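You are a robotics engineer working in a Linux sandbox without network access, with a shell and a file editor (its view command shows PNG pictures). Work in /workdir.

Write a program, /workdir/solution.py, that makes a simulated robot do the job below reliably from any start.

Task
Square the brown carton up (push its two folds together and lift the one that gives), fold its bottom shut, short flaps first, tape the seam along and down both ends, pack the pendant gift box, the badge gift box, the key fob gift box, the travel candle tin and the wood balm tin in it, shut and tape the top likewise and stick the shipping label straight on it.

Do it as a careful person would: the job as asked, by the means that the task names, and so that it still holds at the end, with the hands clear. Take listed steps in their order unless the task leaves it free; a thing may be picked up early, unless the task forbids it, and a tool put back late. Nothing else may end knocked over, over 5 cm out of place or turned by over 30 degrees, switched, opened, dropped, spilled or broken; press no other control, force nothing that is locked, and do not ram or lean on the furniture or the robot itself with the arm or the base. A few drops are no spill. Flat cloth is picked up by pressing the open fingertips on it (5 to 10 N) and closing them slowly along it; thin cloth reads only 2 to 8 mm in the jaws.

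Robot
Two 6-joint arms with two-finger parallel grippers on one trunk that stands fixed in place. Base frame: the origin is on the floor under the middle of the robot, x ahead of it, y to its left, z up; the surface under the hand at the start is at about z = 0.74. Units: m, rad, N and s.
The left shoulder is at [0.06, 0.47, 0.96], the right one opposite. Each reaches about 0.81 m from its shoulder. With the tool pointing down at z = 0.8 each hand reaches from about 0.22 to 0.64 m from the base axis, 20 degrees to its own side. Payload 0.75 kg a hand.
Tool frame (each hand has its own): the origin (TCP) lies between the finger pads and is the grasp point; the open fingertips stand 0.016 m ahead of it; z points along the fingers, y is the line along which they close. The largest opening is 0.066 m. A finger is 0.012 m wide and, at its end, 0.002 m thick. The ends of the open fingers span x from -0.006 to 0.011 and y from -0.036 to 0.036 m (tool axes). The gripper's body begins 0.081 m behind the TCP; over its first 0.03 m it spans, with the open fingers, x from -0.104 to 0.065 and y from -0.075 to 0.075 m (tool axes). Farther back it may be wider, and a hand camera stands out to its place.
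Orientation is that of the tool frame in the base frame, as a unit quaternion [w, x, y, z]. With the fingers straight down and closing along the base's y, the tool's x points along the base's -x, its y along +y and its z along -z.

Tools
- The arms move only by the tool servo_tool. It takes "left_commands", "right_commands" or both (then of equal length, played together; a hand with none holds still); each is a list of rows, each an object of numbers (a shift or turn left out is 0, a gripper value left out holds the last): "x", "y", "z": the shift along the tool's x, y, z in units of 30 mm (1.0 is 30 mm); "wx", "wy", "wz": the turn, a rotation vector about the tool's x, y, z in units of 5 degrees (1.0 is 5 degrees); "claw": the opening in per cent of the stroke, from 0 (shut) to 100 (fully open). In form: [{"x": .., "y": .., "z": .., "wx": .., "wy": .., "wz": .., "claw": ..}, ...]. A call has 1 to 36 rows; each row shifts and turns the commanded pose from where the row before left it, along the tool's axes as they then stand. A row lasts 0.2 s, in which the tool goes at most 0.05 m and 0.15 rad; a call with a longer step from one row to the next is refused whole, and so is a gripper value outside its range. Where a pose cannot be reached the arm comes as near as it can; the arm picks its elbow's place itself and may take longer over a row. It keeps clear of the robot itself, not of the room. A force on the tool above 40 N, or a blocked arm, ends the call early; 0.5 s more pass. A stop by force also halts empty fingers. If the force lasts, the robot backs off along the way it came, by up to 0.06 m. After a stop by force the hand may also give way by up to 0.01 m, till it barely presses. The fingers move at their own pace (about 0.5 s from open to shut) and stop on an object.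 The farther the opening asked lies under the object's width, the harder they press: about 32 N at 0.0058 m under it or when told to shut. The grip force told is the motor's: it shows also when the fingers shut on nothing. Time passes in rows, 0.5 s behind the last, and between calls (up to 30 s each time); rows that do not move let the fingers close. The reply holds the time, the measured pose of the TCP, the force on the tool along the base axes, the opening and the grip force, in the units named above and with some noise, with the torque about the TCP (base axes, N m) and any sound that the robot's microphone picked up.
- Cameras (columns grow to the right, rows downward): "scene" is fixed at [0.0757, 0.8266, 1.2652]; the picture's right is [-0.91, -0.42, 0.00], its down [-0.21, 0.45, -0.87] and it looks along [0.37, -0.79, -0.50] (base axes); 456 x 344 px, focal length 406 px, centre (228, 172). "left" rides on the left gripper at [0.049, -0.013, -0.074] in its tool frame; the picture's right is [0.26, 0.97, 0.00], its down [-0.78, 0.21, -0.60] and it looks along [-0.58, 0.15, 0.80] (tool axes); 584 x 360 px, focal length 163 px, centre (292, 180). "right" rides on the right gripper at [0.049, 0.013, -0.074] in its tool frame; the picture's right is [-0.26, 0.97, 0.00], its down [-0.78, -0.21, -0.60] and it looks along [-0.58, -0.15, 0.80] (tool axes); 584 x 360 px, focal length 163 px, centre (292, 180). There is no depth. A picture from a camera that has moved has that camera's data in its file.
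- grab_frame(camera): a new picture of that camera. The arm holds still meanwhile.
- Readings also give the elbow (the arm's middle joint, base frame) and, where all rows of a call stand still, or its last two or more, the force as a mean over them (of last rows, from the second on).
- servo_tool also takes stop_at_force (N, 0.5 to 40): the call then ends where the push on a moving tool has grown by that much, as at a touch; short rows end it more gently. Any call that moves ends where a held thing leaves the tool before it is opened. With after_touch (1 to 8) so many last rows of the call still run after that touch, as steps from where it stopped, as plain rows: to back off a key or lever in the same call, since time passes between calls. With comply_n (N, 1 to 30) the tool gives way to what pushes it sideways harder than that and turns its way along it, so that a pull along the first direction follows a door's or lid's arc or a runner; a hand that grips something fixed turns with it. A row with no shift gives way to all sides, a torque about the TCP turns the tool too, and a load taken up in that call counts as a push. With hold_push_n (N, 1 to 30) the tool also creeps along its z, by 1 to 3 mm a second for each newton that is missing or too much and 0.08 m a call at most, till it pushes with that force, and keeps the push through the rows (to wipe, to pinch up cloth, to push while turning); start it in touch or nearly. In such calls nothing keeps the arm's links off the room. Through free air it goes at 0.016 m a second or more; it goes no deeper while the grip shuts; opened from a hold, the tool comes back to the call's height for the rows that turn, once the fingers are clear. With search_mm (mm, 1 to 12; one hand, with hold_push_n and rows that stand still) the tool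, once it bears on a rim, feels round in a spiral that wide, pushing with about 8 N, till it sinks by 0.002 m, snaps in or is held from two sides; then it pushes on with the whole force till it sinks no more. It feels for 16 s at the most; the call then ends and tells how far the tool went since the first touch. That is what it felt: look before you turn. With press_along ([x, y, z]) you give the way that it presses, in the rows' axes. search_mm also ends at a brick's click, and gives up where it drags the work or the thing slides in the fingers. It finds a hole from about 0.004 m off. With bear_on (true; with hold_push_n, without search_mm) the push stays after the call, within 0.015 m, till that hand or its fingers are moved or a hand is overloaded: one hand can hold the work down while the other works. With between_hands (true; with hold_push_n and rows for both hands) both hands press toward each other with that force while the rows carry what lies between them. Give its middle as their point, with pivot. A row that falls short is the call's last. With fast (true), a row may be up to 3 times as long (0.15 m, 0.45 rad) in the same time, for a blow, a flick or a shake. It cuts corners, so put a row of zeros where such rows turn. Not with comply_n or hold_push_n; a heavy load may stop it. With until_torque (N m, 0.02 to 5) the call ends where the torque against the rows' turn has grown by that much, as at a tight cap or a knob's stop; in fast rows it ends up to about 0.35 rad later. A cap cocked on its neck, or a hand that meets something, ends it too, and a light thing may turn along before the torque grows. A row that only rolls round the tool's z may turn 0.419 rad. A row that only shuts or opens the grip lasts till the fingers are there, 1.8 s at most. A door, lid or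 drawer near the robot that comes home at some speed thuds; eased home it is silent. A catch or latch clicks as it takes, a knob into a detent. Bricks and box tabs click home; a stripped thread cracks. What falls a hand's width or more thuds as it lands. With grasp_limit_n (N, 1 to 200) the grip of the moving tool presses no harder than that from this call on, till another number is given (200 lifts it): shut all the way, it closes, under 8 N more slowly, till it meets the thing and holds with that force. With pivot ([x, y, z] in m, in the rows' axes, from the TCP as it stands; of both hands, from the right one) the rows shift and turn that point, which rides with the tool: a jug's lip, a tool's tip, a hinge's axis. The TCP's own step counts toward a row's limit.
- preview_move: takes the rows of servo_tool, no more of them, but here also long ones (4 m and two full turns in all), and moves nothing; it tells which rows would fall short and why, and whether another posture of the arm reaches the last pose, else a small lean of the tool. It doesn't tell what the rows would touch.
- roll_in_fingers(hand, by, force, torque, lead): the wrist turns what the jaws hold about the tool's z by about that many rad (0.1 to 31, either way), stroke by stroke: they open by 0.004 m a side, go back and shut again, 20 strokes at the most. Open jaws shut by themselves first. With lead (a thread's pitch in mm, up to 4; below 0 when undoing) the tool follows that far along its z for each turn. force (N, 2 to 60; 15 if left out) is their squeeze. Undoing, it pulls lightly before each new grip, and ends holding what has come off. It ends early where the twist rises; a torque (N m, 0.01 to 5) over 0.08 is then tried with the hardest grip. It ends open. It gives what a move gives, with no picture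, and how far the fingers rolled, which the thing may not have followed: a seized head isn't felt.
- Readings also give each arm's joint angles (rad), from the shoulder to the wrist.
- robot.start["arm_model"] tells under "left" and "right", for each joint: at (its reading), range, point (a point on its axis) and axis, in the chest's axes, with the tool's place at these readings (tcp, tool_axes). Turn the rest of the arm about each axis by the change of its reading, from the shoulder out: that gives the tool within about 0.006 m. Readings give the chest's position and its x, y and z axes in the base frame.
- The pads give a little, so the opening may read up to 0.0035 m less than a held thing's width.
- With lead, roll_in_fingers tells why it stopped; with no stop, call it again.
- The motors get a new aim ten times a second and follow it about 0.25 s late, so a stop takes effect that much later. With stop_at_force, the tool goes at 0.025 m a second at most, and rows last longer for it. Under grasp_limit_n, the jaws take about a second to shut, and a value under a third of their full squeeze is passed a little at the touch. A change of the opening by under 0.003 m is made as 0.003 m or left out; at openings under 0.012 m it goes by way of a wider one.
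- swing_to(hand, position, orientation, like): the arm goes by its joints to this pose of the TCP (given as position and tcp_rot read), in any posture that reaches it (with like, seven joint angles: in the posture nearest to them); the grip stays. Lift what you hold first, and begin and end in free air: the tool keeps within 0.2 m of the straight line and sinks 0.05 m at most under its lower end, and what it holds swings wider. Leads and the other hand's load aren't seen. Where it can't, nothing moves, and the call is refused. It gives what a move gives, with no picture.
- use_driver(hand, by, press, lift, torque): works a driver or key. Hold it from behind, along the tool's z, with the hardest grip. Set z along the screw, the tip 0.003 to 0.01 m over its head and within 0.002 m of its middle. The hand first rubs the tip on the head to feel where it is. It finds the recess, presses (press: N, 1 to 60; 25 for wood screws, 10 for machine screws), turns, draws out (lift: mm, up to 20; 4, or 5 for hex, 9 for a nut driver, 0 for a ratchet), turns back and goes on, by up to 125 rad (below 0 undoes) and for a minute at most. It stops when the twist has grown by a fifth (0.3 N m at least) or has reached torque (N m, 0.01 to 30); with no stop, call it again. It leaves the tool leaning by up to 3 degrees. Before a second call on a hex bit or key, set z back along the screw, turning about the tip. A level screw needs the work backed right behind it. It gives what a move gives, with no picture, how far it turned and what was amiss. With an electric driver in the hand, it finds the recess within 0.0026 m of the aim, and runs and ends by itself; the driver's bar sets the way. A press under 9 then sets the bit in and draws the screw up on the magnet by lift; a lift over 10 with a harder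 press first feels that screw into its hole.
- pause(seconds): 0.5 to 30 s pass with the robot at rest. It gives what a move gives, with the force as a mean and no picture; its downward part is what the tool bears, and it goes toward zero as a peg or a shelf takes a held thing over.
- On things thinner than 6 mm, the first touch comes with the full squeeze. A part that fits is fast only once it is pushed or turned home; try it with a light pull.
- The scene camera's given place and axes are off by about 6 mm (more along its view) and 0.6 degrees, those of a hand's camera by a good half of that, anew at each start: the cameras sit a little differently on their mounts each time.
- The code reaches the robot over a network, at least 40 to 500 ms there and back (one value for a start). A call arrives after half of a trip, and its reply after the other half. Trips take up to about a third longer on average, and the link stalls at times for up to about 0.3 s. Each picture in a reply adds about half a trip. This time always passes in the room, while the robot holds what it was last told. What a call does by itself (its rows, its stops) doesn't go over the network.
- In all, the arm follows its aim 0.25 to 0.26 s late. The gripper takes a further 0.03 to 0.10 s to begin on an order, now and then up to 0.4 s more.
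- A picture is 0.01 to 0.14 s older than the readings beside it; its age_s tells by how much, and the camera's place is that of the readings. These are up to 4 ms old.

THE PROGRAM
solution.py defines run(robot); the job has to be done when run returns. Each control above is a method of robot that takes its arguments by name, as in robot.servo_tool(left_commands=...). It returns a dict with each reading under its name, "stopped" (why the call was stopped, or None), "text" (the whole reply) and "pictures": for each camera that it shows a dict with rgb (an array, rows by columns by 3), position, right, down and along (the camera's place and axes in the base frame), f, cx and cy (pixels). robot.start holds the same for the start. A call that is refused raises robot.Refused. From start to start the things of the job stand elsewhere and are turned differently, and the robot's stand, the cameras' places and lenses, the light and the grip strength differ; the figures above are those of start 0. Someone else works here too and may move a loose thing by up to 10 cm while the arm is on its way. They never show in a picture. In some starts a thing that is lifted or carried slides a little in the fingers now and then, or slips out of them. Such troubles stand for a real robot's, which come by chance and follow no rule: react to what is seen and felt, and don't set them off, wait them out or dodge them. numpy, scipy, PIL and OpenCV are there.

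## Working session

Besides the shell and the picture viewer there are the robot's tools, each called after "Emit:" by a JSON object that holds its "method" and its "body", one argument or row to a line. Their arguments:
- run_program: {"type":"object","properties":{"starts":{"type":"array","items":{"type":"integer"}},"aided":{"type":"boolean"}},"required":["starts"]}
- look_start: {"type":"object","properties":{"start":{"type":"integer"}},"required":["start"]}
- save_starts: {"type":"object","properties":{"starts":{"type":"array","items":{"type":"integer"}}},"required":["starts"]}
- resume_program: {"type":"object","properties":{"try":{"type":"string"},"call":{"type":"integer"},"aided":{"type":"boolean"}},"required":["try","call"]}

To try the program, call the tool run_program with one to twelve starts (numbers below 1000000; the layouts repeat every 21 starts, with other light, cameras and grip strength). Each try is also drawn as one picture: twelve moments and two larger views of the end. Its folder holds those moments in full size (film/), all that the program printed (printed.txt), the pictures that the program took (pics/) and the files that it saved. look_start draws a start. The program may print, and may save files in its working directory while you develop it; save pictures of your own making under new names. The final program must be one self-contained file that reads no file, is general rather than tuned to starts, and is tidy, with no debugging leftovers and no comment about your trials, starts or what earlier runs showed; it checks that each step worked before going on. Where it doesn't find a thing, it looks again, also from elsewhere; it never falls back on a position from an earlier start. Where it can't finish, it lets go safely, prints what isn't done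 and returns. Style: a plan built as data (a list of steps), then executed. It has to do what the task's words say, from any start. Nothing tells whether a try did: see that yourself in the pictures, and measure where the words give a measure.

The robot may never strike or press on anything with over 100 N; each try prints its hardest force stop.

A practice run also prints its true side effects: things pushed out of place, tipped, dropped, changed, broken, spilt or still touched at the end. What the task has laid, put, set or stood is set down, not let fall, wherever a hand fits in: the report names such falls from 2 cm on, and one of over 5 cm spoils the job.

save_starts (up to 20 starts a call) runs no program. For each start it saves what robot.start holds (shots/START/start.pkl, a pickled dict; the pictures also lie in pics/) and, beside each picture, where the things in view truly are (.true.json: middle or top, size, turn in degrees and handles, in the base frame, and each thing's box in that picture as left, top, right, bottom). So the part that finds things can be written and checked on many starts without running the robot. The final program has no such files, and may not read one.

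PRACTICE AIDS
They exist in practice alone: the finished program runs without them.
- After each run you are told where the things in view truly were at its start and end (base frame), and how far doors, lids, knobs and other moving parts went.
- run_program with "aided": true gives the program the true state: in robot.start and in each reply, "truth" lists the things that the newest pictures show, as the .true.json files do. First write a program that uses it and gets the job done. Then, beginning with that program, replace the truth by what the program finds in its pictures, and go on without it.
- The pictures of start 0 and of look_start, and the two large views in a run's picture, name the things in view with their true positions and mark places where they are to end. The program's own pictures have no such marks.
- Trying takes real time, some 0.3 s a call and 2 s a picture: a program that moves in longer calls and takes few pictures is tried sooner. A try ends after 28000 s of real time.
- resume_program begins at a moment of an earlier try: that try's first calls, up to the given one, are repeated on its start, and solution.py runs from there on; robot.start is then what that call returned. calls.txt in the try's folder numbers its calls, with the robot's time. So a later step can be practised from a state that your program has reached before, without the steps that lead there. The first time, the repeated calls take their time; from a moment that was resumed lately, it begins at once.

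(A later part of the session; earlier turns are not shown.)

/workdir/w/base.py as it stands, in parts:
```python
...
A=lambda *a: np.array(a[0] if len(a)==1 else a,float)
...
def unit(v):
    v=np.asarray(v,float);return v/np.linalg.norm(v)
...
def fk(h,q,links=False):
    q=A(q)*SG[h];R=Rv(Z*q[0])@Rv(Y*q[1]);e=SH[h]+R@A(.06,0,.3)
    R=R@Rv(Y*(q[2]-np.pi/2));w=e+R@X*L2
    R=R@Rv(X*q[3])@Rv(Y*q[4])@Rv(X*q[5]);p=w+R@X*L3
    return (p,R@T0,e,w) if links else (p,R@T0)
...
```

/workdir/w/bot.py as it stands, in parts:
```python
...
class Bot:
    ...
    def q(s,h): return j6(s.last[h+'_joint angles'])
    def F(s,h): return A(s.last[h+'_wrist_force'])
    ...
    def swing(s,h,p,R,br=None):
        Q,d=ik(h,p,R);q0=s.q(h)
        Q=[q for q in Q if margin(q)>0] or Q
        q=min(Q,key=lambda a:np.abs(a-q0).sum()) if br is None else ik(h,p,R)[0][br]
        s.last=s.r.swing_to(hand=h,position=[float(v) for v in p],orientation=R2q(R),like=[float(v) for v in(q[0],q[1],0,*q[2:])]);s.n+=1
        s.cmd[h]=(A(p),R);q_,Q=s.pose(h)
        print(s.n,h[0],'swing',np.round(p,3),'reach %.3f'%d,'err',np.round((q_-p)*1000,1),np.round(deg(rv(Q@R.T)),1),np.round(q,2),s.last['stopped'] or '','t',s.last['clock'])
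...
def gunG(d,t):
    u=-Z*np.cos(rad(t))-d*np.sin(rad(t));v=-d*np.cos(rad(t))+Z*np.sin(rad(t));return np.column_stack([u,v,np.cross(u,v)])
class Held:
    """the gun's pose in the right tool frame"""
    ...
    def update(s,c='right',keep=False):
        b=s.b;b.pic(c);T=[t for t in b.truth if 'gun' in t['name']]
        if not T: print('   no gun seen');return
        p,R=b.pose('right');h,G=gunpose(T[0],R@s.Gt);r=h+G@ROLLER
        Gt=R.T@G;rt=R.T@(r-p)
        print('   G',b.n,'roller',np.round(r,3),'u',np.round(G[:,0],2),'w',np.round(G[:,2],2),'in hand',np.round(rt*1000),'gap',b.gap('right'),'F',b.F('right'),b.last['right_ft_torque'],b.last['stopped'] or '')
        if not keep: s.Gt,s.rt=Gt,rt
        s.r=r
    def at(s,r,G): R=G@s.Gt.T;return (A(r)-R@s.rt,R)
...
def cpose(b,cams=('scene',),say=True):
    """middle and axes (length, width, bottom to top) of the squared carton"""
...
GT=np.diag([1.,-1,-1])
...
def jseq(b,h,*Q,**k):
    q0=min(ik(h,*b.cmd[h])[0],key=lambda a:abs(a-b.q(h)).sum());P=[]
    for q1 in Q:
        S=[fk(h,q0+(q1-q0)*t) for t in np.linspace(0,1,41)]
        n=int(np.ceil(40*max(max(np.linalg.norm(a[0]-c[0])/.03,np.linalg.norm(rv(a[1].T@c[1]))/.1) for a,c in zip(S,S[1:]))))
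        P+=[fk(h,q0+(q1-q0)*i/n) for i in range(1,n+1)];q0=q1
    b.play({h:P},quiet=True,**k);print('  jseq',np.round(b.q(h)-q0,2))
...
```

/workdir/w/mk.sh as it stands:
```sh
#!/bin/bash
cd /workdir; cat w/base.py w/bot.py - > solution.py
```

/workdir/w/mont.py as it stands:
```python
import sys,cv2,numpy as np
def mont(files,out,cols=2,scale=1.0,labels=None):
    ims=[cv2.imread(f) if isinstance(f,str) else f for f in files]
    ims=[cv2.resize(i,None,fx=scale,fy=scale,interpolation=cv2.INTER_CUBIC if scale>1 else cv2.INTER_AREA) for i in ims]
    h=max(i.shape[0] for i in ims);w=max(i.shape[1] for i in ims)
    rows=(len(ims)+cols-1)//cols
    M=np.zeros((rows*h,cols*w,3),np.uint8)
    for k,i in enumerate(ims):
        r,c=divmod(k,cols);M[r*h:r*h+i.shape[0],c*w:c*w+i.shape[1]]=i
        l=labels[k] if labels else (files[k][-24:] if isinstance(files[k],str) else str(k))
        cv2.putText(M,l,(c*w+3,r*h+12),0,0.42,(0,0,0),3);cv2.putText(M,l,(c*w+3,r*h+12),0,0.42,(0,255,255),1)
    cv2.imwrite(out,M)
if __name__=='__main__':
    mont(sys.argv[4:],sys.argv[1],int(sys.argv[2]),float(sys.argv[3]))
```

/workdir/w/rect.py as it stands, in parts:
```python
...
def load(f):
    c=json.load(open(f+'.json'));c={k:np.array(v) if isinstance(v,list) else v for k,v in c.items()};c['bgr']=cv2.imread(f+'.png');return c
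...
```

```bash
cd /workdir; cat w/bot.py
```

```text
HANDS=('left','right')
class Bot:
    def __init__(s,robot):
        s.r=robot;s.last=robot.start
        s.cmd={h:s.pose(h) for h in HANDS};s.n=0
    def pose(s,h): return A(s.last[h+'_position']),q2R(s.last[h+'_tcp_rot'])
    def q(s,h): return j6(s.last[h+'_joint angles'])
    def F(s,h): return A(s.last[h+'_wrist_force'])
    def gap(s,h): return s.last[h+'_finger_gap']
    def play(s,paths,claw={},quiet=False,**k):
        """paths: hand -> list of (p,R), equal length"""
        rows={};
        for h,P in paths.items():
            p0,R0=s.cmd[h];rr=[];q=s.q(h)
            for i,(p,R) in enumerate(P):
                Q,d=ik(h,p,R);q=min(Q,key=lambda a:np.abs(a-q).sum())
                if d>0.598 or margin(q)<0.0: print('  !!',h,'row',i,'reach %.3f'%d,np.round(q,2))
                d=R0.T@(p-p0)/0.03;w=deg(rv(R0.T@R))/5
                rr.append(dict(zip(('x','y','z','wx','wy','wz'),map(float,(*d,*w)))));p0,R0=p,R
            if h in claw: rr[0]['claw']=float(claw[h])
            rows[h]=rr
        n=len(rr)
        for i in range(0,n,36):
            s.last=s.r.servo_tool(**{h+'_commands':r[i:i+36] for h,r in rows.items()},**k);s.n+=1
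            if s.last['stopped']: break
            for l in s.last['text'].splitlines():
                if 'short' in l or 'reach' in l or 'meet' in l: print('  TEXT',l)
        for h,P in paths.items():
            with open('log.pkl','ab') as f: pickle.dump((s.n,h,P[-1],{k:v for k,v in s.last.items() if k.startswith(h) or k=='stopped'}),f)
            s.cmd[h]=s.pose(h) if s.last['stopped'] else P[-1]
            p,R=P[-1];q,Q=s.pose(h)
            if not quiet: print(s.n,h[0],'goal',np.round(p,3),'err',np.round((q-p)*1000,1),np.round(deg(rv(Q@R.T)),1),'F',s.F(h),'gap',s.gap(h),s.last['stopped'] or '','t',s.last['clock'])
        return s.last
    def go(s,left=None,right=None,step=0.03,ang=0.12,claw={},**k):
        G={h:([g] if isinstance(g,tuple) else g) for h,g in(('left',left),('right',right)) if g is not None}
        paths={h:[] for h in G};cur={h:s.cmd[h] for h in G}
        for j in range(len(next(iter(G.values())))):
            tg={h:(A(G[h][j][0]),cur[h][1] if G[h][j][1] is None else G[h][j][1]) for h in G}
            n=max(1,*[int(np.ceil(max(np.linalg.norm(tg[h][0]-cur[h][0])/step,np.linalg.norm(rv(cur[h][1].T@tg[h][1]))/ang)-1e-6)) for h in G])
            for h in G:
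                (p0,R0),(p,R)=cur[h],tg[h];w=rv(R0.T@R)
                paths[h]+=[(p0+(p-p0)*i/n,R0@Rv(w*i/n)) for i in range(1,n+1)];cur[h]=tg[h]
        return s.play(paths,claw,**k)
    def mv(s,h,p,R=None,claw=None,**k): return s.go(**{h:(p,R)},claw={} if claw is None else {h:claw},**k)
    def grip(s,h,c,**k): return s.play({h:[s.cmd[h]]},{h:c},**k)
    def swing(s,h,p,R,br=None):
        Q,d=ik(h,p,R);q0=s.q(h)
        Q=[q for q in Q if margin(q)>0] or Q
        q=min(Q,key=lambda a:np.abs(a-q0).sum()) if br is None else ik(h,p,R)[0][br]
        s.last=s.r.swing_to(hand=h,position=[float(v) for v in p],orientation=R2q(R),like=[float(v) for v in(q[0],q[1],0,*q[2:])]);s.n+=1
        s.cmd[h]=(A(p),R);q_,Q=s.pose(h)
        print(s.n,h[0],'swing',np.round(p,3),'reach %.3f'%d,'err',np.round((q_-p)*1000,1),np.round(deg(rv(Q@R.T)),1),np.round(q,2),s.last['stopped'] or '','t',s.last['clock'])
    def pic(s,c):
        r=s.r.grab_frame(camera=c);s.n+=1;s.truth=r.get('truth');return r['pictures'][c] if r['pictures'] else None
    def tell(s,*keys):
        for t in s.truth or []:
            if any(k in t['name'] for k in keys): print('     ',t['name'].replace('brown carton','c'),t.get('centre'),*[f'{k} {t[k]}' for k in('yaw','tilt','now') if k in t])
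np.set_printoptions(suppress=True,linewidth=200)
TIP=0.016;TABLE=0.74
def tip(p,R,y=0.0,x=0.0): return (A(p)-R@A(x,y,TIP),R)
def show(b,cams=('scene',),keys=('wall','flap')):
    T={}
    for c in cams:
        b.pic(c);T.update({t['name']:t for t in b.truth or []})
    b.T=T;o=[]
    for n,t in T.items():
        if n=='brown carton': o.insert(0,f"C {t['centre']} yaw {t['yaw']} tilt {t['tilt']}")
        elif 'now' in t: o.append(''.join(w[:2] for w in n.split()[2:4])+' %g'%t['now'])
        elif 'gun' in n and 'gun' in keys: o.append(f"gun {t['centre']} yaw {t['yaw']} tilt {t['tilt']} h {t.get('handles')}")
        elif 'tape' in n and 'gun' not in n: o.append(str(t))
    print('   >>',b.n,'; '.join(o))

def wall(b):
    T=b.T
    for n in('left','right'):
        if f'brown carton {n} wall' in T: return T[f'brown carton {n} wall']['now']
    return 180-T.get('brown carton back wall',{'now':180})['now']
def fix(b,n=2,tol=.0012,**G):
    """bring the read position onto the goal"""
    for i in range(n):
        E={h:g[0]-b.pose(h)[0] for h,g in G.items()}
        if max(np.abs(e).max() for e in E.values())<tol: break
        b.go(**{h:(b.cmd[h][0]+E[h],b.cmd[h][1]) for h in G},quiet=True)
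    print('  fix',{h:np.round((b.pose(h)[0]-g[0])*1000,1) for h,g in G.items()})
def by(b,quiet=False,step=.005,**D):
    k={a:D.pop(a) for a in list(D) if a not in HANDS}
    return b.go(**{h:(b.cmd[h][0]+A(d),b.cmd[h][1]) for h,d in D.items()},step=step,quiet=quiet,**k)
KJ=A(75,250,220,75,150,13)
def lean(h,g,f,q0,at=TIP):
    p,R=g;q=min(ik(h,p,R)[0],key=lambda a:abs(a-q0).sum());J=jac(h,q)
    d=J@((J.T@np.r_[f,np.cross(R[:,2]*at,f)])/KJ)
    return (p+d[:3],Rv(d[3:])@R)
def touch(b,h,d,force=3.0):
    by(b,**{h:d},step=.002,stop_at_force=force,quiet=True)
    p,R=b.pose(h);print('  touch',h,b.last['stopped'],np.round(p,4),b.F(h));return p,R
def flat_pose(b):
    T=b.T
    if 'brown carton' in T: t=T['brown carton'];return A(t['centre'])*A(1,1,0),Rz(t['yaw']+90)
    t=T['brown carton back wall'];a=A(t['axis']);Q=Rz(deg(np.arctan2(-a[1],-a[0])));return A(t['centre'])*A(1,1,0)+Q@A(0,.15,0),Q
def camat(h,pos,z,x):
    R=toolx(z,x);return (A(pos)-R@A(.049,.013 if h=='right' else -.013,-.074),R)
def tipat(b,h): p,R=b.pose(h);return p+R[:,2]*TIP
def plant(b,h,p,R,top=.752,low=.715,step=.006,lag=.011):
    """lower the tip until it no longer follows"""
    z=top;prev=None
    while z>low:
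        b.go(**{h:tip(A(p[0],p[1],z),R)},quiet=True,step=.01);t=tipat(b,h)[2]
        if prev is not None and prev-t<step*.4 and t-z>.006: break
        prev=t;z-=step
    print('  plant',h,'%.4f'%t,'cmd %.3f'%z,b.F(h));return t
def pt(b,h,y=0.,x=0.): p,R=b.pose(h);return p+R@A(x,y,TIP)
ROLLER=A(.230,-.041,0)
def gunR(u,w): u=unit(u);w=unit(w-u*(w@u));return np.column_stack([u,np.cross(w,u),w])
G2T=np.diag([-1.,1,-1])
def guntool(roller,G,ug=.035,wg=-.008):
    """TCP pose for the roller's middle at `roller` with gun axes G"""
    return (A(roller)+G@(A(ug,0,wg)-ROLLER),G@G2T)
def extra(b,*skip):
    known=('gift box',' tin','label feeder','carton')
    for n,t in b.T.items():
        if not any(k in n for k in known): print('      ',{k:v for k,v in t.items() if k not in('box','foot_top_z')})
def gun(b,c='right'):
    b.pic(c);t=[t for t in b.truth if 'gun' in t['name']]
    if t: t=t[0];print('   gun',b.n,t['centre'],'yaw',t['yaw'],'tilt',t['tilt'],'h',t['handles'][0],'tcp',np.round(b.pose('right')[0],3),'gap',b.gap('right'),b.last['right_grip_force'],'F',b.F('right'),b.last['right_ft_torque'],b.last['stopped'] or '');return t
def gunpose(t,hint):
    """gun axes and handle middle from the truth, given rough axes"""
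    from scipy.optimize import least_squares
    c,h=A(t['centre']),A(t['handles'][0])
    def res(w):
        G=Rv(w)@hint
        return np.r_[(G@A(.0938,.0169,0)-(c-h))*1000,deg(np.arccos(np.clip(G[2,2],-1,1)))-t['tilt'],w*2]
    G=Rv(least_squares(res,np.zeros(3)).x)@hint
    return h,G
def lookat(h,cam,target,x):
    """tool pose whose camera stands at cam and has target in its free view"""
    R=toolx(A(target)-A(cam),x);return (A(cam)-R@A(.049,.013 if h=='right' else -.013,-.074),R)
def gunG(d,t):
    u=-Z*np.cos(rad(t))-d*np.sin(rad(t));v=-d*np.cos(rad(t))+Z*np.sin(rad(t));return np.column_stack([u,v,np.cross(u,v)])
class Held:
    """the gun's pose in the right tool frame"""
    def __init__(s,b,hint):
        s.b=b;s.Gt=hint;s.update()
    def update(s,c='right',keep=False):
        b=s.b;b.pic(c);T=[t for t in b.truth if 'gun' in t['name']]
        if not T: print('   no gun seen');return
        p,R=b.pose('right');h,G=gunpose(T[0],R@s.Gt);r=h+G@ROLLER
        Gt=R.T@G;rt=R.T@(r-p)
        print('   G',b.n,'roller',np.round(r,3),'u',np.round(G[:,0],2),'w',np.round(G[:,2],2),'in hand',np.round(rt*1000),'gap',b.gap('right'),'F',b.F('right'),b.last['right_ft_torque'],b.last['stopped'] or '')
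        if not keep: s.Gt,s.rt=Gt,rt
        s.r=r
    def at(s,r,G): R=G@s.Gt.T;return (A(r)-R@s.rt,R)
def pickgun(b,ug=.045):
    G=Rz(5);H=A(.357,-.308,.769);R=G@G2T;p=H+G@A(ug,0,-.008)
    b.go(right=(p+Z*.1,R),claw={'right':70},quiet=True)
    b.go(right=(p+Z*.03,R),quiet=True);fix(b,right=(p+Z*.03,R))
    by(b,right=[0,0,-.03],quiet=True)
    b.grip('right',0,quiet=True)
    c=b.cmd['right'][0];N=H+G@A(.24,0,-.029);arm=c-N
    b.go(right=[(N+Rv(G[:,1]*rad(x))@arm+Z*.008,R) for x in np.arange(3,40,3)],quiet=True)
    by(b,right=[0,0,.08],step=.015,quiet=True)
    return Held(b,G2T@Ry(30))
RL=lambda t: Rx(-t)@DOWN
RR=lambda t: Rx(t)@DOWN
def opening(b,C=A(.425,.105,0),Q=np.eye(3),top=66):
    L=lambda y,z,t=32: tip(C+Q@A(0,.11+y,z),Q@RL(t))
    R=lambda y,z,t=20: tip(C+Q@A(0,-.26+y,z),Q@RR(t),y=-0.033)
    tl=lambda: pt(b,'left');tr=lambda: pt(b,'right',-.033)
    b.go(left=L(.012,.86),right=R(-.015,.86),claw={'left':0},quiet=True)
    b.go(left=L(.012,.76),right=R(-.015,.76),quiet=True)
    b.go(left=L(.012,.724),right=R(-.015,.728),quiet=True,step=.005)
    zl,zr=tl()[2],tr()[2];print(zl,zr,b.F('left'),b.F('right'))
    b.go(left=L(.012,zl-.005),right=R(-.015,.77),quiet=True)
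    b.go(right=R(-.01,zr+.009),quiet=True)
    fix(b,right=R(-.008,zr+.009),n=3,tol=.0005)
    by(b,right=Q@A(0,.024,0),quiet=True)
    c=dict(b.cmd)
    arc=lambda th: A(0,.15*(1-np.cos(rad(th))),.15*(np.sin(rad(th))-np.sin(rad(2))))
    def to(S,up=.014):
        P=[]
        for th,F in S:
            d=arc(th);u=Q@unit(A(0,.37,0)-d);g=(c['right'][0]+Q@d+Z*(up if th>2 else 0),c['right'][1])
            P.append((lean('left',c['left'],-u*F*.6*A(1,1,0),b.q('left')),lean('right',g,u*F,b.q('right'))))
        b.go(left=[p[0] for p in P],right=[p[1] for p in P],step=.008,quiet=True)
        print(th,F,'R',np.round((tr()-C-Q@(A(0,-.26,zr)+arc(th)))*1000),b.F('right'),'L',np.round((tl()-C-Q@A(0,.11,zl))*1000),b.F('left'),b.last['stopped'])
        show(b,('scene',),())
    to([(2,8),(7,10),(7,22)])
    to([(12,16),(20,8),(30,4)])
    to([(t,2) for t in range(36,top+1,6)])
    to([(t,-1) for t in range(top,top-29,-7)],0)
    return zl,zr
def probe(b,h,*G):
    p0,R0=b.cmd[h];rr=[]
    for p,R in G:
        d=R0.T@(p-p0)/0.03;w=deg(rv(R0.T@R))/5;rr.append(dict(zip(('x','y','z','wx','wy','wz'),map(float,(*d,*w)))));p0,R0=p,R
    r=b.r.preview_move(**{h+'_commands':rr});print('PREVIEW',np.round(p,2),r['text'][:420])
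PARTS={'':(0,-.076,0),'back wall':(0,.076,0),'left wall':(.11,0,0),'right wall':(-.11,0,0)}
for e,s in(('bottom',-1),('top',1)):
    PARTS.update({f'front {e} flap':(0,-.076,s*.051),f'back {e} flap':(0,.076,s*.051),f'left {e} flap':(.11,0,s*.047),f'right {e} flap':(-.11,0,s*.047)})
def cpose(b,cams=('scene',),say=True):
    """middle and axes (length, width, bottom to top) of the squared carton"""
    T={}
    for c in cams:
        b.pic(c);T.update({t['name']:t for t in b.truth or []})
    b.T=T;P=[];Q=[];o=[]
    for n,t in T.items():
        k=n[13:]
        if n.startswith('brown carton') and k in PARTS:
            P.append(PARTS[k]);Q.append(t['pivot'] if 'flap' in k else t['centre'])
            if 'flap' in k and abs(t['now'])>1: o.append(''.join(w[0] for w in k.split()[:2])+' %g'%t['now'])
    P,Q=A(P),A(Q);M=Rot.align_vectors(Q-Q.mean(0),P-P.mean(0))[0].as_matrix();c=Q.mean(0)-M@P.mean(0)
    if say: print('   >>',b.n,'c',np.round(c,3),'l',np.round(M[:,0],2),'h',np.round(M[:,2],2),'wall',wall(b),' '.join(o))
    for n,t in T.items():
        if 'tape' in n and 'gun' not in n: print('      ',t)
    return c,M
def ends(c,M,ov,phi=0,tilt=0,up=0.,cam=None):
    """both hands on the end walls; cam is the way the cameras lie in the carton's axes"""
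    G={}
    for h,s in(('left',1),('right',-1)):
        R=toolx(-s*M[:,0],M@cam)@Ry(tilt);G[h]=tip(c+M@A(s*(.112-ov),0,up),R)
    return G
def path(b,L,**k): return b.go(left=[g['left'] for g in L],right=[g['right'] for g in L],**k)
def st(b): print('  ',b.n,*[f"{h[0]} err {np.round((b.pose(h)[0]-b.cmd[h][0])*1000)} {np.round(deg(rv(b.pose(h)[1]@b.cmd[h][1].T)))} F {b.F(h)}" for h in HANDS],b.last['stopped'] or '')
M0=np.column_stack([Y,Z,X])
def ends(c,M,ov,tilt=0,w=0.,up=0.,cam=-Z):
    G={}
    for h,s in(('left',1),('right',-1)):
        R=toolx(-s*M[:,0],M@cam)@Ry(tilt);G[h]=tip(c+M@A(s*(.112-ov),w,up),R)
    return G
def shorts(c,M,a,r,t,off=.004):
    G={};rim=c[2]+.047
    for h,s in(('left',1),('right',-1)):
        l=M[:,0]*s;p=c*A(1,1,0)+Z*rim+l*(.11-r*np.sin(rad(a))+off*np.cos(rad(a)))+Z*(r*np.cos(rad(a))+off*np.sin(rad(a)))
        G[h]=tip(p,Rv(np.cross(Z,l)*rad(t))@Rz(deg(np.arctan2(-M[0,0],M[1,0])))@DOWN)
    return G
def longs(c,M,a,r,t=42,dy=.02,off=.006):
    G={};rim=c[2]+.051;l=M[:,0];f=np.cross(l,Z)
    for h,s in(('left',1),('right',-1)):
        o=-f*s;p=c*A(1,1,0)+Z*rim+l*s*dy+o*(.076-r*np.sin(rad(a))+off*np.cos(rad(a)))+Z*(r*np.cos(rad(a))+off*.5*np.sin(rad(a)))
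        G[h]=tip(p,Rv(np.cross(Z,l*s)*rad(t))@Rz(deg(np.arctan2(-M[0,0],M[1,0])))@DOWN)
    return G

def crease(c,M,d,z,t=8):
    """tip middle d inside the end wall, z above the rim"""
    G={};rim=c[2]+.047
    for h,s in(('left',1),('right',-1)):
        l=M[:,0]*s;p=c*A(1,1,0)+Z*(rim+z)+l*(.11-d)
        G[h]=tip(p,Rv(np.cross(Z,l)*rad(t))@Rz(deg(np.arctan2(-M[0,0],M[1,0])))@DOWN)
    return G
def jpath(h,q0,g,br=0,n=None):
    q1=ik(h,*g)[0][br];P=[fk(h,q0+(q1-q0)*t) for t in np.linspace(0,1,41)]
    m=max(max(np.linalg.norm(a[0]-c[0])/.04,np.linalg.norm(rv(a[1].T@c[1]))/.13) for a,c in zip(P,P[1:]))
    n=n or int(np.ceil(m*40))+1
    return [fk(h,q0+(q1-q0)*i/n) for i in range(1,n+1)]
def jmove(b,claw={},**G):
    Q={h:min(ik(h,*b.cmd[h])[0],key=lambda a:abs(a-b.q(h)).sum()) for h in G}
    n=max(len(jpath(h,Q[h],g)) for h,g in G.items())
    return b.play({h:jpath(h,Q[h],g,n=n) for h,g in G.items()},claw,quiet=True)
def upside(yaw): return Rz(yaw)@Ry(90)@M0
def aim(z,near=DOWN):
    """the tool along z, turned the least from `near`"""
    z=unit(z);a=np.cross(near[:,2],z);s=np.linalg.norm(a)
    return near if s<1e-9 else Rv(a/s*np.arctan2(s,near[:,2]@z))@near
def tilted(az,t,near=DOWN): return aim(-(Rz(az)@X*np.sin(rad(t))+Z*np.cos(rad(t))),near)
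def longs(c,yaw,a,r,off=.006,dl=0):
    G={};rim=c[2]+.051;Q=Rz(yaw)
    for h,s in(('left',1),('right',-1)):
        o=Q@X*s;p=c*A(1,1,0)+Z*rim+o*(.076-r*np.sin(rad(a))+off*np.cos(rad(a)))+Z*(r*np.cos(rad(a))+off*.5*np.sin(rad(a)))+Q@Y*dl
        G[h]=tip(p,tilted(85,50,Q@DOWN) if s>0 else tilted(yaw+210,42,Q@DOWN))
    return G
GT=np.diag([1.,-1,-1])
def pickgun(b,H=A(.357,-.308,.769),yaw=5,ug=.045):
    G=Rz(yaw);R=G@GT;p=H+G@A(ug,0,-.008)
    jmove(b,right=(p+Z*.12,R),claw={'right':70})
    b.go(right=(p+Z*.03,R),quiet=True);fix(b,right=(p+Z*.03,R))
    by(b,right=[0,0,-.03],quiet=True);fix(b,right=(p,R),n=1)
    b.grip('right',0,quiet=True)
    c=b.cmd['right'][0];N=H+G@A(.23,-.045,-.029);P=[]
    for t in np.linspace(0,1,11)[1:]:
        T=G@Ry(22*t)@Rx(55*t)@G.T;P.append((N+T@(c-N)+Z*.008*t,T@R))
    b.go(right=P,quiet=True)
    T2=G@Ry(40)@Rx(90)@G.T
    b.go(right=(N+T2@(c-N)+Z*.07,T2@R),quiet=True)
    return Held(b,GT)
def jseq(b,h,*Q,**k):
    q0=min(ik(h,*b.cmd[h])[0],key=lambda a:abs(a-b.q(h)).sum());P=[]
    for q1 in Q:
        S=[fk(h,q0+(q1-q0)*t) for t in np.linspace(0,1,41)]
        n=int(np.ceil(40*max(max(np.linalg.norm(a[0]-c[0])/.03,np.linalg.norm(rv(a[1].T@c[1]))/.1) for a,c in zip(S,S[1:]))))
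        P+=[fk(h,q0+(q1-q0)*i/n) for i in range(1,n+1)];q0=q1
    b.play({h:P},quiet=True,**k);print('  jseq',np.round(b.q(h)-q0,2))
def pickgun(b,H=A(.357,-.308,.769),yaw=5,ug=.045):
    G=Rz(yaw);R=G@GT;p=H+G@A(ug,0,-.008)
    jmove(b,right=(p+Z*.12,R),claw={'right':70})
    b.go(right=(p+Z*.03,R),quiet=True);fix(b,right=(p+Z*.03,R))
    by(b,right=[0,0,-.03],quiet=True);fix(b,right=(p,R),n=1)
    b.grip('right',0,quiet=True,grasp_limit_n=200)
    c=b.cmd['right'][0];N=H+G@A(.23,-.045,-.029);P=[]
    for t in np.linspace(0,1,13)[1:]:
        T=G@Ry(42*t)@Rx(18*t*t)@G.T;P.append((N+T@(c-N)+Z*(.004+.012*t),T@R))
    b.go(right=P,quiet=True)
    h=Held(b,GT)
    by(b,right=[-.06,0,.06],step=.015,quiet=True)
    jseq(b,'right',A(0.05,.3,1.5,1.3,1.5,-2.2),A(.25,.05,1.85,.9,.3,-1.1),A(.3,.05,1.85,.5,-.4,-.5))
    h.update();return h
def pickgun(b,H=A(.357,-.308,.769),yaw=5,ug=.045):
    G=Rz(yaw);R=G@GT;p=H+G@A(ug,0,-.008)
    jmove(b,right=(p+Z*.12,R),claw={'right':70})
    b.go(right=(p+Z*.03,R),quiet=True);fix(b,right=(p+Z*.03,R))
    by(b,right=[0,0,-.03],quiet=True);fix(b,right=(p,R),n=1)
    b.grip('right',0,quiet=True,grasp_limit_n=200)
    c=b.cmd['right'][0];N=H+G@A(.23,-.045,-.029);P=[]
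    for t in np.linspace(0,1,13)[1:]:
        T=G@Ry(45*t)@Rx(28*t*t)@G.T;P.append((N+T@(c-N)+Z*(.004+.012*t),T@R))
    b.go(right=P,quiet=True)
    h=Held(b,GT)
    jseq(b,'right',A(0.05,.45,1.3,1.25,1.7,-2.3));h.update()
    jseq(b,'right',A(.25,-.1,1.8,.9,.25,-1.0));h.update()
    b.swing('right',*fk('right',A(.25,-.1,1.9,.7,-.35,-.8)),br=1)
    h.update();return h
def foldlongs(b,c,yaw):
    Q=Rz(yaw)
    def S(a,r,f):
        G=longs(c,yaw,a,r)
        return {h:lean(h,G[h],f*(-s*Q@X*np.cos(rad(a))-Z*np.sin(rad(a))),b.q(h)) for h,s in(('left',1),('right',-1))}
    path(b,[S(*s) for s in((-8,.068,0),(5,.068,5),(15,.068,9),(25,.068,9),(35,.066,7))],quiet=True,step=.01);cpose(b)
    path(b,[S(*s) for s in((50,.062,5),(65,.06,4),(80,.058,4),(90,.056,5))],quiet=True,step=.01);st(b);cpose(b)
    path(b,[S(*s) for s in((90,.056,12),)],quiet=True,step=.01);st(b);cpose(b)
    path(b,[S(*s) for s in((80,.058,0),(60,.062,0),(40,.07,0),(30,.1,0))],quiet=True,step=.015);return cpose(b)
def holdpose(c,yaw,s,z,t=20):
    l=Rz(yaw)@Y;return tip(c+l*s+Z*(.053+z),toolx(-(l*np.sin(rad(t))+Z*np.cos(rad(t))),l))
```

```bash
cd /workdir; sed -n '/^def run/,$p' solution.py; cat runs/037_start14/calls.txt | tail -30; cat runs/037_start14/printed.txt | tail -40; ls runs/037_start14 runs/037_start14/pics | head -50
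```

```text
def run(robot):
    b=Bot(robot);h=Held(b,GT)
    H=A(.357,-.308,.769);G=Rz(5);R=G@GT;N=H+G@A(.23,-.045,-.029);c=H+G@A(.045,0,-.008)
    for pi,ro,up in((52,40,.016),(58,52,.016),(58,52,.035),(58,52,.06),(65,70,.09)):
        T=G@Ry(pi)@Rx(ro)@G.T;b.go(right=(N+T@(c-N)+Z*up,T@R),quiet=True,step=.01,ang=.06);h.update()
    jseq(b,'right',A(0.05,.45,1.3,1.35,1.7,-2.2));h.update()
    jseq(b,'right',A(.25,-.1,1.8,1.3,.25,-1.4));h.update()
    b.swing('right',*fk('right',A(.25,-.1,1.9,.9,-.35,-1.0)),br=1)
    h.update()
75 130.4 s grab_frame
76 132.1 s servo_tool
77 132.6 s grab_frame
78 133.9 s servo_tool
79 134.3 s grab_frame
80 135.7 s servo_tool
81 136.1 s grab_frame
82 141.9 s servo_tool
83 143.5 s servo_tool
84 144.6 s servo_tool
85 145.8 s servo_tool
86 147.9 s servo_tool
87 149.0 s servo_tool
88 150.4 s servo_tool
89 153.8 s servo_tool
90 154.3 s grab_frame
91 156.5 s servo_tool
92 156.9 s grab_frame
93 158.9 s servo_tool
94 159.3 s grab_frame
95 160.9 s servo_tool
96 161.3 s grab_frame
97 163.1 s servo_tool
98 163.5 s grab_frame
99 165.9 s servo_tool
100 166.3 s grab_frame
101 168.7 s servo_tool
102 169.1 s grab_frame
103 173.2 s servo_tool
104 173.8 s grab_frame
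   G 1 roller [ 0.612 -0.332  0.762] u [ 0.71  0.11 -0.7 ] w [ 0.69 -0.34  0.64] in hand [192.  30.  -5.] gap 0.022 F [-10.7  -1.9  -1.2] [-0.16, -0.2, -0.03] 
   G 3 roller [ 0.61  -0.336  0.759] u [ 0.59  0.09 -0.8 ] w [ 0.72 -0.51  0.47] in hand [193.  32.   4.] gap 0.0218 F [-14.5  -0.4  -4. ] [-0.18, 0.04, -0.15] 
   G 5 roller [ 0.611 -0.338  0.758] u [ 0.52  0.1  -0.85] w [ 0.66 -0.68  0.33] in hand [194.  31.   3.] gap 0.0218 F [-10.6  -0.9  -0.6] [-0.15, 0.18, 0.16] 
   G 7 roller [ 0.608 -0.339  0.764] u [ 0.5   0.09 -0.86] w [ 0.66 -0.68  0.31] in hand [193.  32.   4.] gap 0.0218 F [-7.6 -0.6 -5.1] [-0.19, 0.08, -0.2] 
   G 9 roller [ 0.605 -0.337  0.78 ] u [ 0.48  0.1  -0.87] w [ 0.67 -0.68  0.29] in hand [194.  30.   5.] gap 0.0218 F [-0.2 -0.1 -7.4] [-0.16, 0.14, -0.18] 
   G 11 roller [ 0.604 -0.346  0.806] u [ 0.39  0.09 -0.91] w [ 0.49 -0.87  0.12] in hand [196.  32.   6.] gap 0.0218 F [16.6 -2.3 -7. ] [-0.12, 0.21, 0.2] 
  jseq [-0.01  0.03 -0.   -0.01  0.    0.01]
   G 13 roller [ 0.549 -0.281  0.907] u [ 0.44 -0.03 -0.9 ] w [ 0.32 -0.93  0.19] in hand [195.  33.   3.] gap 0.0218 F [10.2 -0.6 -4.1] [-0.01, 0.25, 0.19] 
  jseq [-0.01  0.03 -0.    0.01  0.01  0.01]
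   G 15 roller [ 0.512 -0.301  0.987] u [-0.07 -0.18 -0.98] w [-0.83 -0.53  0.16] in hand [193.  26.   1.] gap 0.0218 F [ 7.9  1.5 -2.8] [0.19, 0.04, 0.15] 
Traceback (most recent call last):
  File "solution.py", line 388, in run
    b.swing('right',*fk('right',A(.25,-.1,1.9,.9,-.35,-1.0)),br=1)
    ~~~~~~~^^^^^^^^^^^^^^^^^^^^^^^^^^^^^^^^^^^^^^^^^^^^^^^^^^^^^^^
  File "solution.py", line 100, in swing
    s.last=s.r.swing_to(hand=h,position=[float(v) for v in p],orientation=R2q(R),like=[float(v) for v in(q[0],q[1],0,*q[2:])]);s.n+=1
           ~~~~~~~~~~~~^^^^^^^^^^^^^^^^^^^^^^^^^^^^^^^^^^^^^^^^^^^^^^^^^^^^^^^^^^^^^^^^^^^^^^^^^^^^^^^^^^^^^^^^^^^^^^^^^^^^^^^
Refused: it found no way there; nothing moved
runs/037_start14:
calls.txt
film
film.png
log.pkl
pics
printed.txt
solution.py

runs/037_start14/pics:
120_right.json
120_right.png
122_right.json
122_right.png
125_right.json
125_right.png
127_right.json
127_right.png
129_right.json
129_right.png
131_right.json
131_right.png
134_right.json
134_right.png
136_right.json
136_right.png
```

```bash
cd /workdir; python3 - <<'E'
import json
t=json.load(open('shots/14/pics/000_scene.true.json'))
for x in (t if isinstance(t,list) else t.get('things',t)): print(x)
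E
cat w/v.py; cat w/s3.py; cat w/s2.py
```

```text
{'name': 'brown carton', 'centre': [0.425, 0.105, 0.742], 'size': [0.22, 0.101, 0.004], 'yaw': -90.0, 'tilt': 0, 'foot_top_z': [0.74, 0.743]}
{'name': 'pendant gift box', 'centre': [0.31, 0.295, 0.753], 'size': [0.06, 0.045, 0.026], 'yaw': -86.0, 'tilt': 0, 'foot_top_z': [0.74, 0.766], 'box': [140, 163, 166, 182]}
{'name': 'brown carton inside', 'top': [0.38, 0.105, 0.818], 'size': [0.208, 0.138], 'yaw': -90.0}
{'name': 'badge gift box', 'centre': [0.315, 0.39, 0.756], 'size': [0.052, 0.052, 0.032], 'yaw': -96.0, 'tilt': 0, 'foot_top_z': [0.74, 0.772], 'box': [127, 151, 151, 170]}
{'name': 'key fob gift box', 'centre': [0.395, 0.3, 0.751], 'size': [0.075, 0.046, 0.022], 'yaw': -93.0, 'tilt': 0, 'foot_top_z': [0.74, 0.762], 'box': [165, 156, 191, 175]}
{'name': 'travel candle tin', 'centre': [0.405, 0.4, 0.759], 'size': [0.052, 0.049, 0.038], 'yaw': -90.0, 'tilt': 0, 'foot_top_z': [0.74, 0.778], 'box': [155, 142, 172, 160]}
{'name': 'wood balm tin', 'centre': [0.435, -0.39, 0.752], 'size': [0.046, 0.044, 0.024], 'yaw': -90.0, 'tilt': 0, 'foot_top_z': [0.74, 0.764], 'box': [387, 273, 417, 301]}
{'name': 'shipping label', 'centre': [0.54, 0.34, 0.815], 'size': [0.076, 0.114, 0.0], 'yaw': -90.0, 'tilt': 0, 'foot_top_z': [0.814, 0.816], 'box': [198, 124, 222, 138]}
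{'name': 'brown carton back bottom flap', 'centre': [0.336, -0.045, 0.751], 'handles': [[0.306, -0.081, 0.751]], 'moves': 'turns', 'axis': [0.0, -1.0, 0.0], 'pivot': [0.374, -0.045, 0.751], 'now': 0.0, 'shut_open': [90.0, 0.0], 'box': [197, 198, 267, 252]}
{'name': 'brown carton right bottom flap', 'centre': [0.34, -0.08, 0.744], 'handles': [[0.31, -0.056, 0.744]], 'moves': 'turns', 'axis': [0.0, 1.0, -0.03], 'pivot': [0.378, -0.08, 0.744], 'now': -0.0, 'shut_open': [90.0, 0.0], 'box': [215, 223, 267, 253]}
{'name': 'brown carton front bottom flap', 'centre': [0.336, 0.105, 0.742], 'handles': [[0.306, 0.141, 0.742]], 'moves': 'turns', 'axis': [0.0, 1.0, 0.0], 'pivot': [0.374, 0.105, 0.742], 'now': 0.0, 'shut_open': [90.0, 0.0], 'box': [165, 187, 219, 224]}
{'name': 'brown carton back wall', 'centre': [0.425, -0.045, 0.751], 'moves': 'turns', 'axis': [-1.0, 0.0, 0.0], 'pivot': [0.425, -0.155, 0.749], 'now': 178.0, 'shut_open': [90.0, 0.0], 'box': [222, 186, 316, 225]}
{'name': 'brown carton left bottom flap', 'centre': [0.34, 0.14, 0.748], 'handles': [[0.31, 0.116, 0.749]], 'moves': 'turns', 'axis': [0.0, -1.0, 0.03], 'pivot': [0.378, 0.14, 0.748], 'now': 0.0, 'shut_open': [90.0, 0.0], 'box': [166, 178, 221, 207]}
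{'name': 'brown carton left wall', 'centre': [0.425, 0.14, 0.748], 'moves': 'turns', 'axis': [-1.0, 0.0, 0.0], 'pivot': [0.425, 0.065, 0.749], 'now': 2.0, 'shut_open': [90.0, 0.0], 'box': [190, 169, 250, 198]}
{'name': 'brown carton back top flap', 'centre': [0.514, -0.045, 0.751], 'handles': [[0.544, -0.045, 0.751]], 'moves': 'turns', 'axis': [0.0, 1.0, 0.0], 'pivot': [0.476, -0.045, 0.751], 'now': 0.0, 'shut_open': [90.0, 0.0], 'box': [253, 184, 336, 222]}
{'name': 'label feeder', 'centre': [0.566, 0.34, 0.777], 'size': [0.12, 0.118, 0.075], 'yaw': -90.0, 'tilt': 0, 'foot_top_z': [0.74, 0.815], 'box': [194, 122, 242, 160]}
import sys,glob,cv2,os
sys.path.insert(0,'/workdir/w')
from mont import mont
# usage: v.py run cols scale [filter numbers...]
run=sorted(glob.glob('/workdir/runs/*'))[-1] if sys.argv[1]=='-' else glob.glob(f'/workdir/runs/{int(sys.argv[1]):03d}_*')[0]
fs=[f for f in sorted(glob.glob(run+'/pics/*.png'),key=lambda f:int(os.path.basename(f).split('_')[0])) if not os.path.basename(f).startswith('000')]
sel=sys.argv[4:]
if sel and sel[0] in('left','right','scene'): fs=[f for f in fs if sel[0] in f];sel=sel[1:]
if sel and ':' in sel[0]: fs=eval('fs['+sel[0]+']')
elif sel: fs=[f for f in fs if str(int(os.path.basename(f).split('_')[0])) in sel]
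ims=[cv2.imread(f) for f in fs];ims=[i if 'scene' in f else i[::-1,::-1].copy() for i,f in zip(ims,fs)]
mont(ims,'/workdir/w/a.png',int(sys.argv[2]),float(sys.argv[3]),[os.path.basename(f) for f in fs]);print(run,[os.path.basename(f)[:-4] for f in fs])
exec(open('/workdir/w/s2.py').read().split("PS=range")[0])
for beta in(62,75):
  for psi in(124,):
   for top in(.921,.845):
    P=tp((.406,-.066),psi,beta,1,top)
    print(beta,top);print(np.round([np.r_[ik('right',*P[i])[0][1],ik('right',*P[i])[1]] for i in(0,4,8,12,16,20)],2))
H=A(.357,-.308,.769);G=Rz(5);N=H+G@A(.23,-.045,-.029);c=H+G@A(.045,0,-.008)
T=G@Ry(45)@Rx(28)@G.T;q0=ik('right',N+T@(c-N)+Z*.016,T@G@GT)[0][0];q1=A(0.05,.45,1.3,1.25,1.7,-2.3)
for t in np.linspace(0,1,6):
    q=q0+(q1-q0)*t;p,R=fk('right',q);Gg=R@GT;print('  ',np.round(q,2),'tcp',np.round(p,2),'roller',np.round(p+Gg@(ROLLER-A(.045,0,-.008)),3),'wz %.2f'%Gg[2,2])
exec(open('/workdir/w/s1.py').read().split("if __name__")[0]);exec(open('/workdir/w/bot.py').read())
KEY=np.array([(-.125,-.05,6),(-.125,.012,6),(0,.012,25),(.125,.012,42),(.125,-.05,42),(.125,-.05,25)])
FINE=np.vstack([np.linspace(a,b,4,endpoint=False) for a,b in zip(KEY,KEY[1:])]+[KEY[-1:]])
src=open('/workdir/w/s1.py').read();exec(src[src.index('def path'):src.index('def score')].replace('def path','def tp'))
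PS=range(90,181,15)
for beta in(70,90):
  print('beta',beta,'  psi:',list(PS))
  for cx in(.39,.42,.45):
    for cy in(0,-.04,-.08):
        print(' c',cx,cy,'\t',' '.join('%5.2f%s'%min(score('right',tp((cx,cy),psi,beta,1,top)) for top in(.845,.921)) for psi in PS))
print('grasp yaw 0 15 30 45 60')
for cx,cy in((.40,0),(.40,-.04),(.42,-.04)):
  for tilt in(0,30):
    for cam,t in((Z,-tilt),(-Z,tilt)):
      o=[]
      for yaw in(0,15,30,45,60):
        G=ends(A(cx,cy,.875),Rz(yaw)@Ry(90)@M0,0,tilt=t,cam=-cam)
        o.append(' '.join('%5.2f'%min(margin(ik(h,*G[h])[0][0]),(.598-ik(h,*G[h])[1])*8) for h in HANDS))
      print(cx,cy,tilt,'cam up' if cam[2]>0 else 'cam dn',' | '.join(o))
```

View /workdir/start0/pics/000_scene.png

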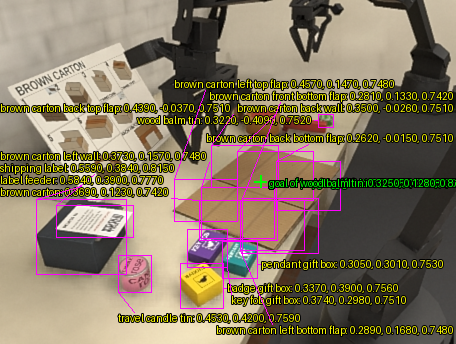

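View /workdir/runs/037_start14/film.png

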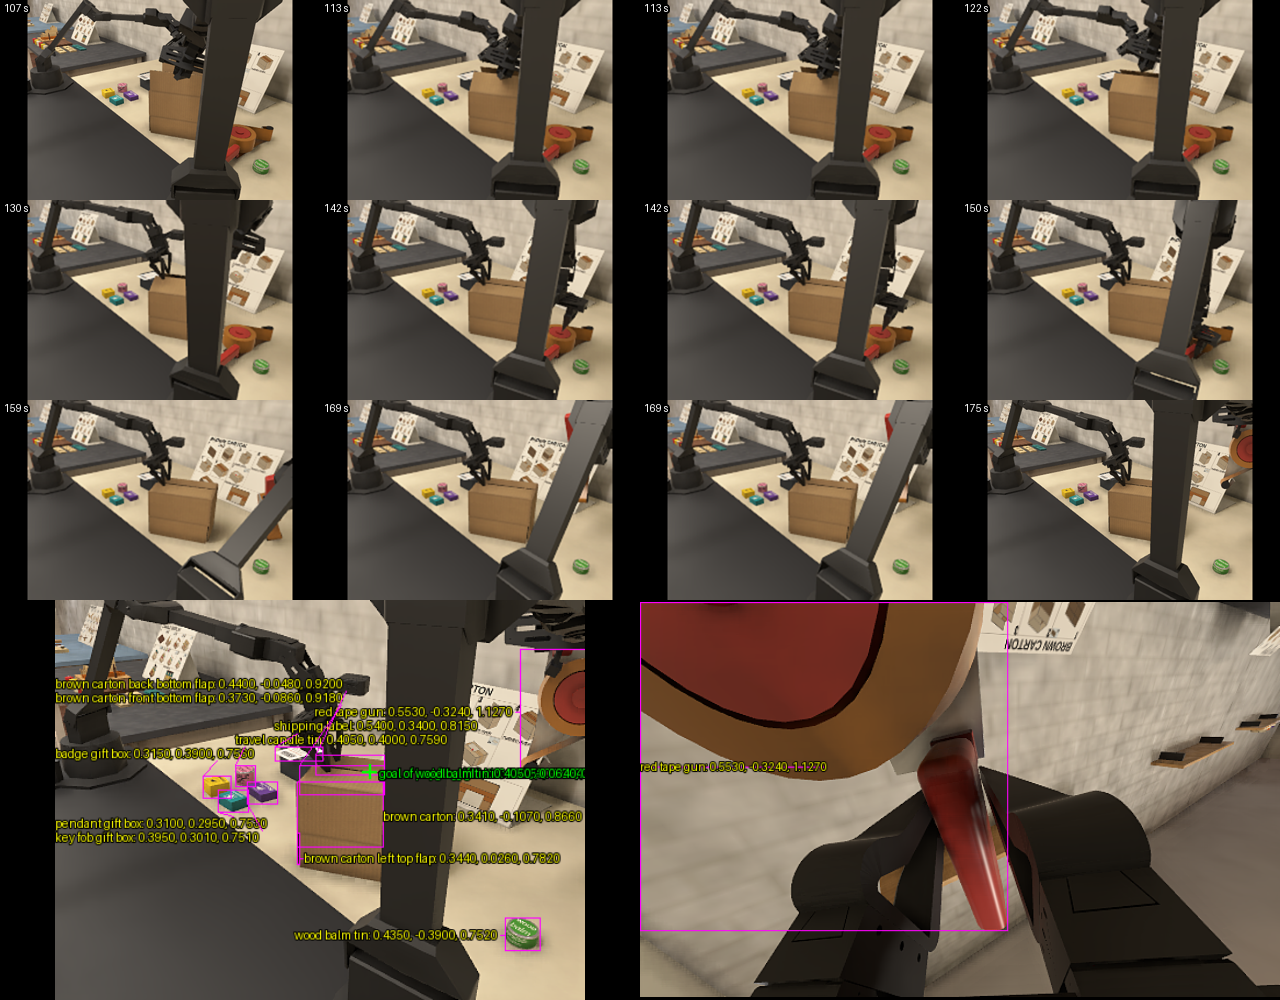

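```bash
cd /workdir; cat w/s1.py; ls pics | head; ls runs/037_start14/film; cat runs/037_start14/pics/136_right.json; ls w
```

```text
exec(open('/workdir/w/base.py').read())
ROLLER=A(.230,-.041,0)
KEY=np.array([(-.125,-.04,3),(-.125,.012,3),(0,.012,25),(.125,.012,42),(.125,-.045,42),(.125,-.045,22)])
FINE=np.vstack([np.linspace(a,b,4,endpoint=False) for a,b in zip(KEY,KEY[1:])]+[KEY[-1:]])
def path(c,psi,beta,side,top,ug=.045):
    d=Rz(psi)@X;out=[]
    for s,z,t in FINE:
        u=-Z*np.cos(rad(t))-d*np.sin(rad(t));v=-d*np.cos(rad(t))+Z*np.sin(rad(t));G=np.column_stack([u,v,np.cross(u,v)])
        p=A(c[0],c[1],z+top)+d*s+G@(A(ug,0,0)-ROLLER)
        zt=G@A(np.cos(rad(beta)),0,-np.sin(rad(beta)));xt=side*G@A(np.sin(rad(beta)),0,np.cos(rad(beta)))
        out.append((p,toolx(zt,xt)))
    return out
def score(h,P,verbose=False):
    best=(-9,'');Q=[ik(h,p,R) for p,R in P];r=max(a[1] for a in Q)
    for br in(0,1):
        q=np.unwrap(np.array([a[0][br] for a in Q]),axis=0)
        for j in(3,5):
            q[:,j]-=2*np.pi*np.round((q[:,j].max()+q[:,j].min())/4/np.pi)
        M=np.minimum(q-LO,HI-q).min(0)
        sc=min([(M.min(),str(M.argmin()+1)),((0.598-r)*8,'r'),(np.abs(q[:,4]).min(),'s')])
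        if verbose: print(br,sc,'\n',np.round(q[::4],2))
        best=max(best,sc)
    return best
if __name__=='__main__':
  for beta,side,ug,PS in((60,-1,.045,range(105,211,15)),(60,1,.045,range(105,211,15)),(85,-1,.045,range(90,196,15)),(85,1,.045,range(90,196,15)),(30,1,.02,range(105,211,15))):
    print('beta',beta,'side',side,'  psi:',list(PS))
    for cx in(.38,.44):
      for cy in(.05,0,-.05,-.1):
        print(' c',cx,cy,'\t',' '.join('%5.2f%s'%min(score('right',path((cx,cy),psi,beta,side,top,ug)) for top in(.845,.921)) for psi in PS))
00_107s.png
01_113s.png
02_113s.png
03_122s.png
04_130s.png
05_142s.png
06_142s.png
07_150s.png
08_159s.png
09_169s.png
10_169s.png
11_175s.png
{"position": [0.4774, -0.3276, 1.1436], "right": [-0.4198, 0.8814, 0.2167], "down": [-0.2825, -0.3538, 0.8917], "along": [0.8626, 0.3131, 0.3974], "f": 162.8, "cx": 292.0, "cy": 180.0, "age_s": 0.041}a.png
b.png
base.py
bot.py
c.png
g.py
mk.sh
mont.py
rect.py
s1.py
s2.py
s3.py
stiff.py
truth.py
v.py
```

```bash
cd /workdir; cat >> w/bot.py <<'E'
def cross(b,Q):
    for qa,qb in Q:
        jseq(b,'right',A(qa))
        try: b.swing('right',*fk('right',A(qb)),br=1)
        except b.r.Refused as e: print('refused',qa,qb,e);continue
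        print('   q',np.round(b.q('right'),2))
        if b.q('right')[4]<0: return True
    return False
class Seam:
    def __init__(s,b,h,c,M):
        s.b,s.h=b,h;s.set(c,M)
    def set(s,c,M):
        s.d=unit(M[:,0]*A(1,1,0));s.o=c+Z*.053;s.n=np.cross(Z,s.d)
    def pose(s,a,z,t,y=0): return s.h.at(s.o+s.d*a+Z*z+s.n*y,gunG(s.d,t))
    def where(s,keep=False):
        import io,contextlib
        with contextlib.redirect_stdout(io.StringIO()): s.h.update(keep=keep)
        e=s.h.r-s.o;G=s.b.pose('right')[1]@s.h.Gt
        print('   roller',s.b.n,'s %.1f y %.1f z %.1f'%(e@s.d*1e3,e@s.n*1e3,e[2]*1e3),'tau %.0f lean %.0f yaw %.0f'%(deg(np.arctan2(-G[:,0]@s.d,-G[2,0])),deg(np.arcsin(G[2,2])),deg(np.arcsin(G[:,2]@s.d))),'hand',np.round(s.h.rt*1e3),'F',np.round(A([s.d,s.n,Z])@s.b.F('right'),1),s.b.last['stopped'] or '',[t for t in s.b.truth if 'tape' in t['name'] and 'gun' not in t['name']] or '')
        return A(e@s.d,e@s.n,e[2])
    def go(s,*K,**k): s.b.go(right=[s.pose(*a) for a in K],quiet=True,**{'step':.01,'ang':.05,**k})
E
w/mk.sh <<'E'
def run(robot):
    b=Bot(robot);h=Held(b,GT)
    c,M=cpose(b,('scene','left'))
    ok=cross(b,[([.25,-.1,1.8,.9,.25,-1.0],[.25,-.1,1.9,.7,-.35,-.8]),([.3,-.1,1.8,.3,.25,-.4],[.3,-.1,1.9,.3,-.3,-.4]),([.3,-.2,1.8,0,.2,-.1],[.3,-.1,2.0,0,-.5,-.1])])
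    h.update()
    if not ok: return
    S=Seam(b,h,c,M)
    b.go(right=S.pose(-.17,.04,8),quiet=True,step=.02,ang=.08);S.where()
    S.go((-.15,-.05,6));S.where()
    S.go((-.135,-.05,6));S.where()
    S.go((-.120,-.05,6));S.where(True);cpose(b)
    S.go((-.105,-.05,6));S.where(True);cpose(b)
    S.go((-.105,-.025,6));S.where(True);cpose(b)
    S.go((-.105,0,6));S.where(True);cpose(b)
    S.go((-.10,.01,10),(-.08,.005,14));S.where(True);cpose(b)
    S.go((-.03,.0,20));S.where(True);cpose(b,('scene','left'))
E
```

```text
(no output)
```

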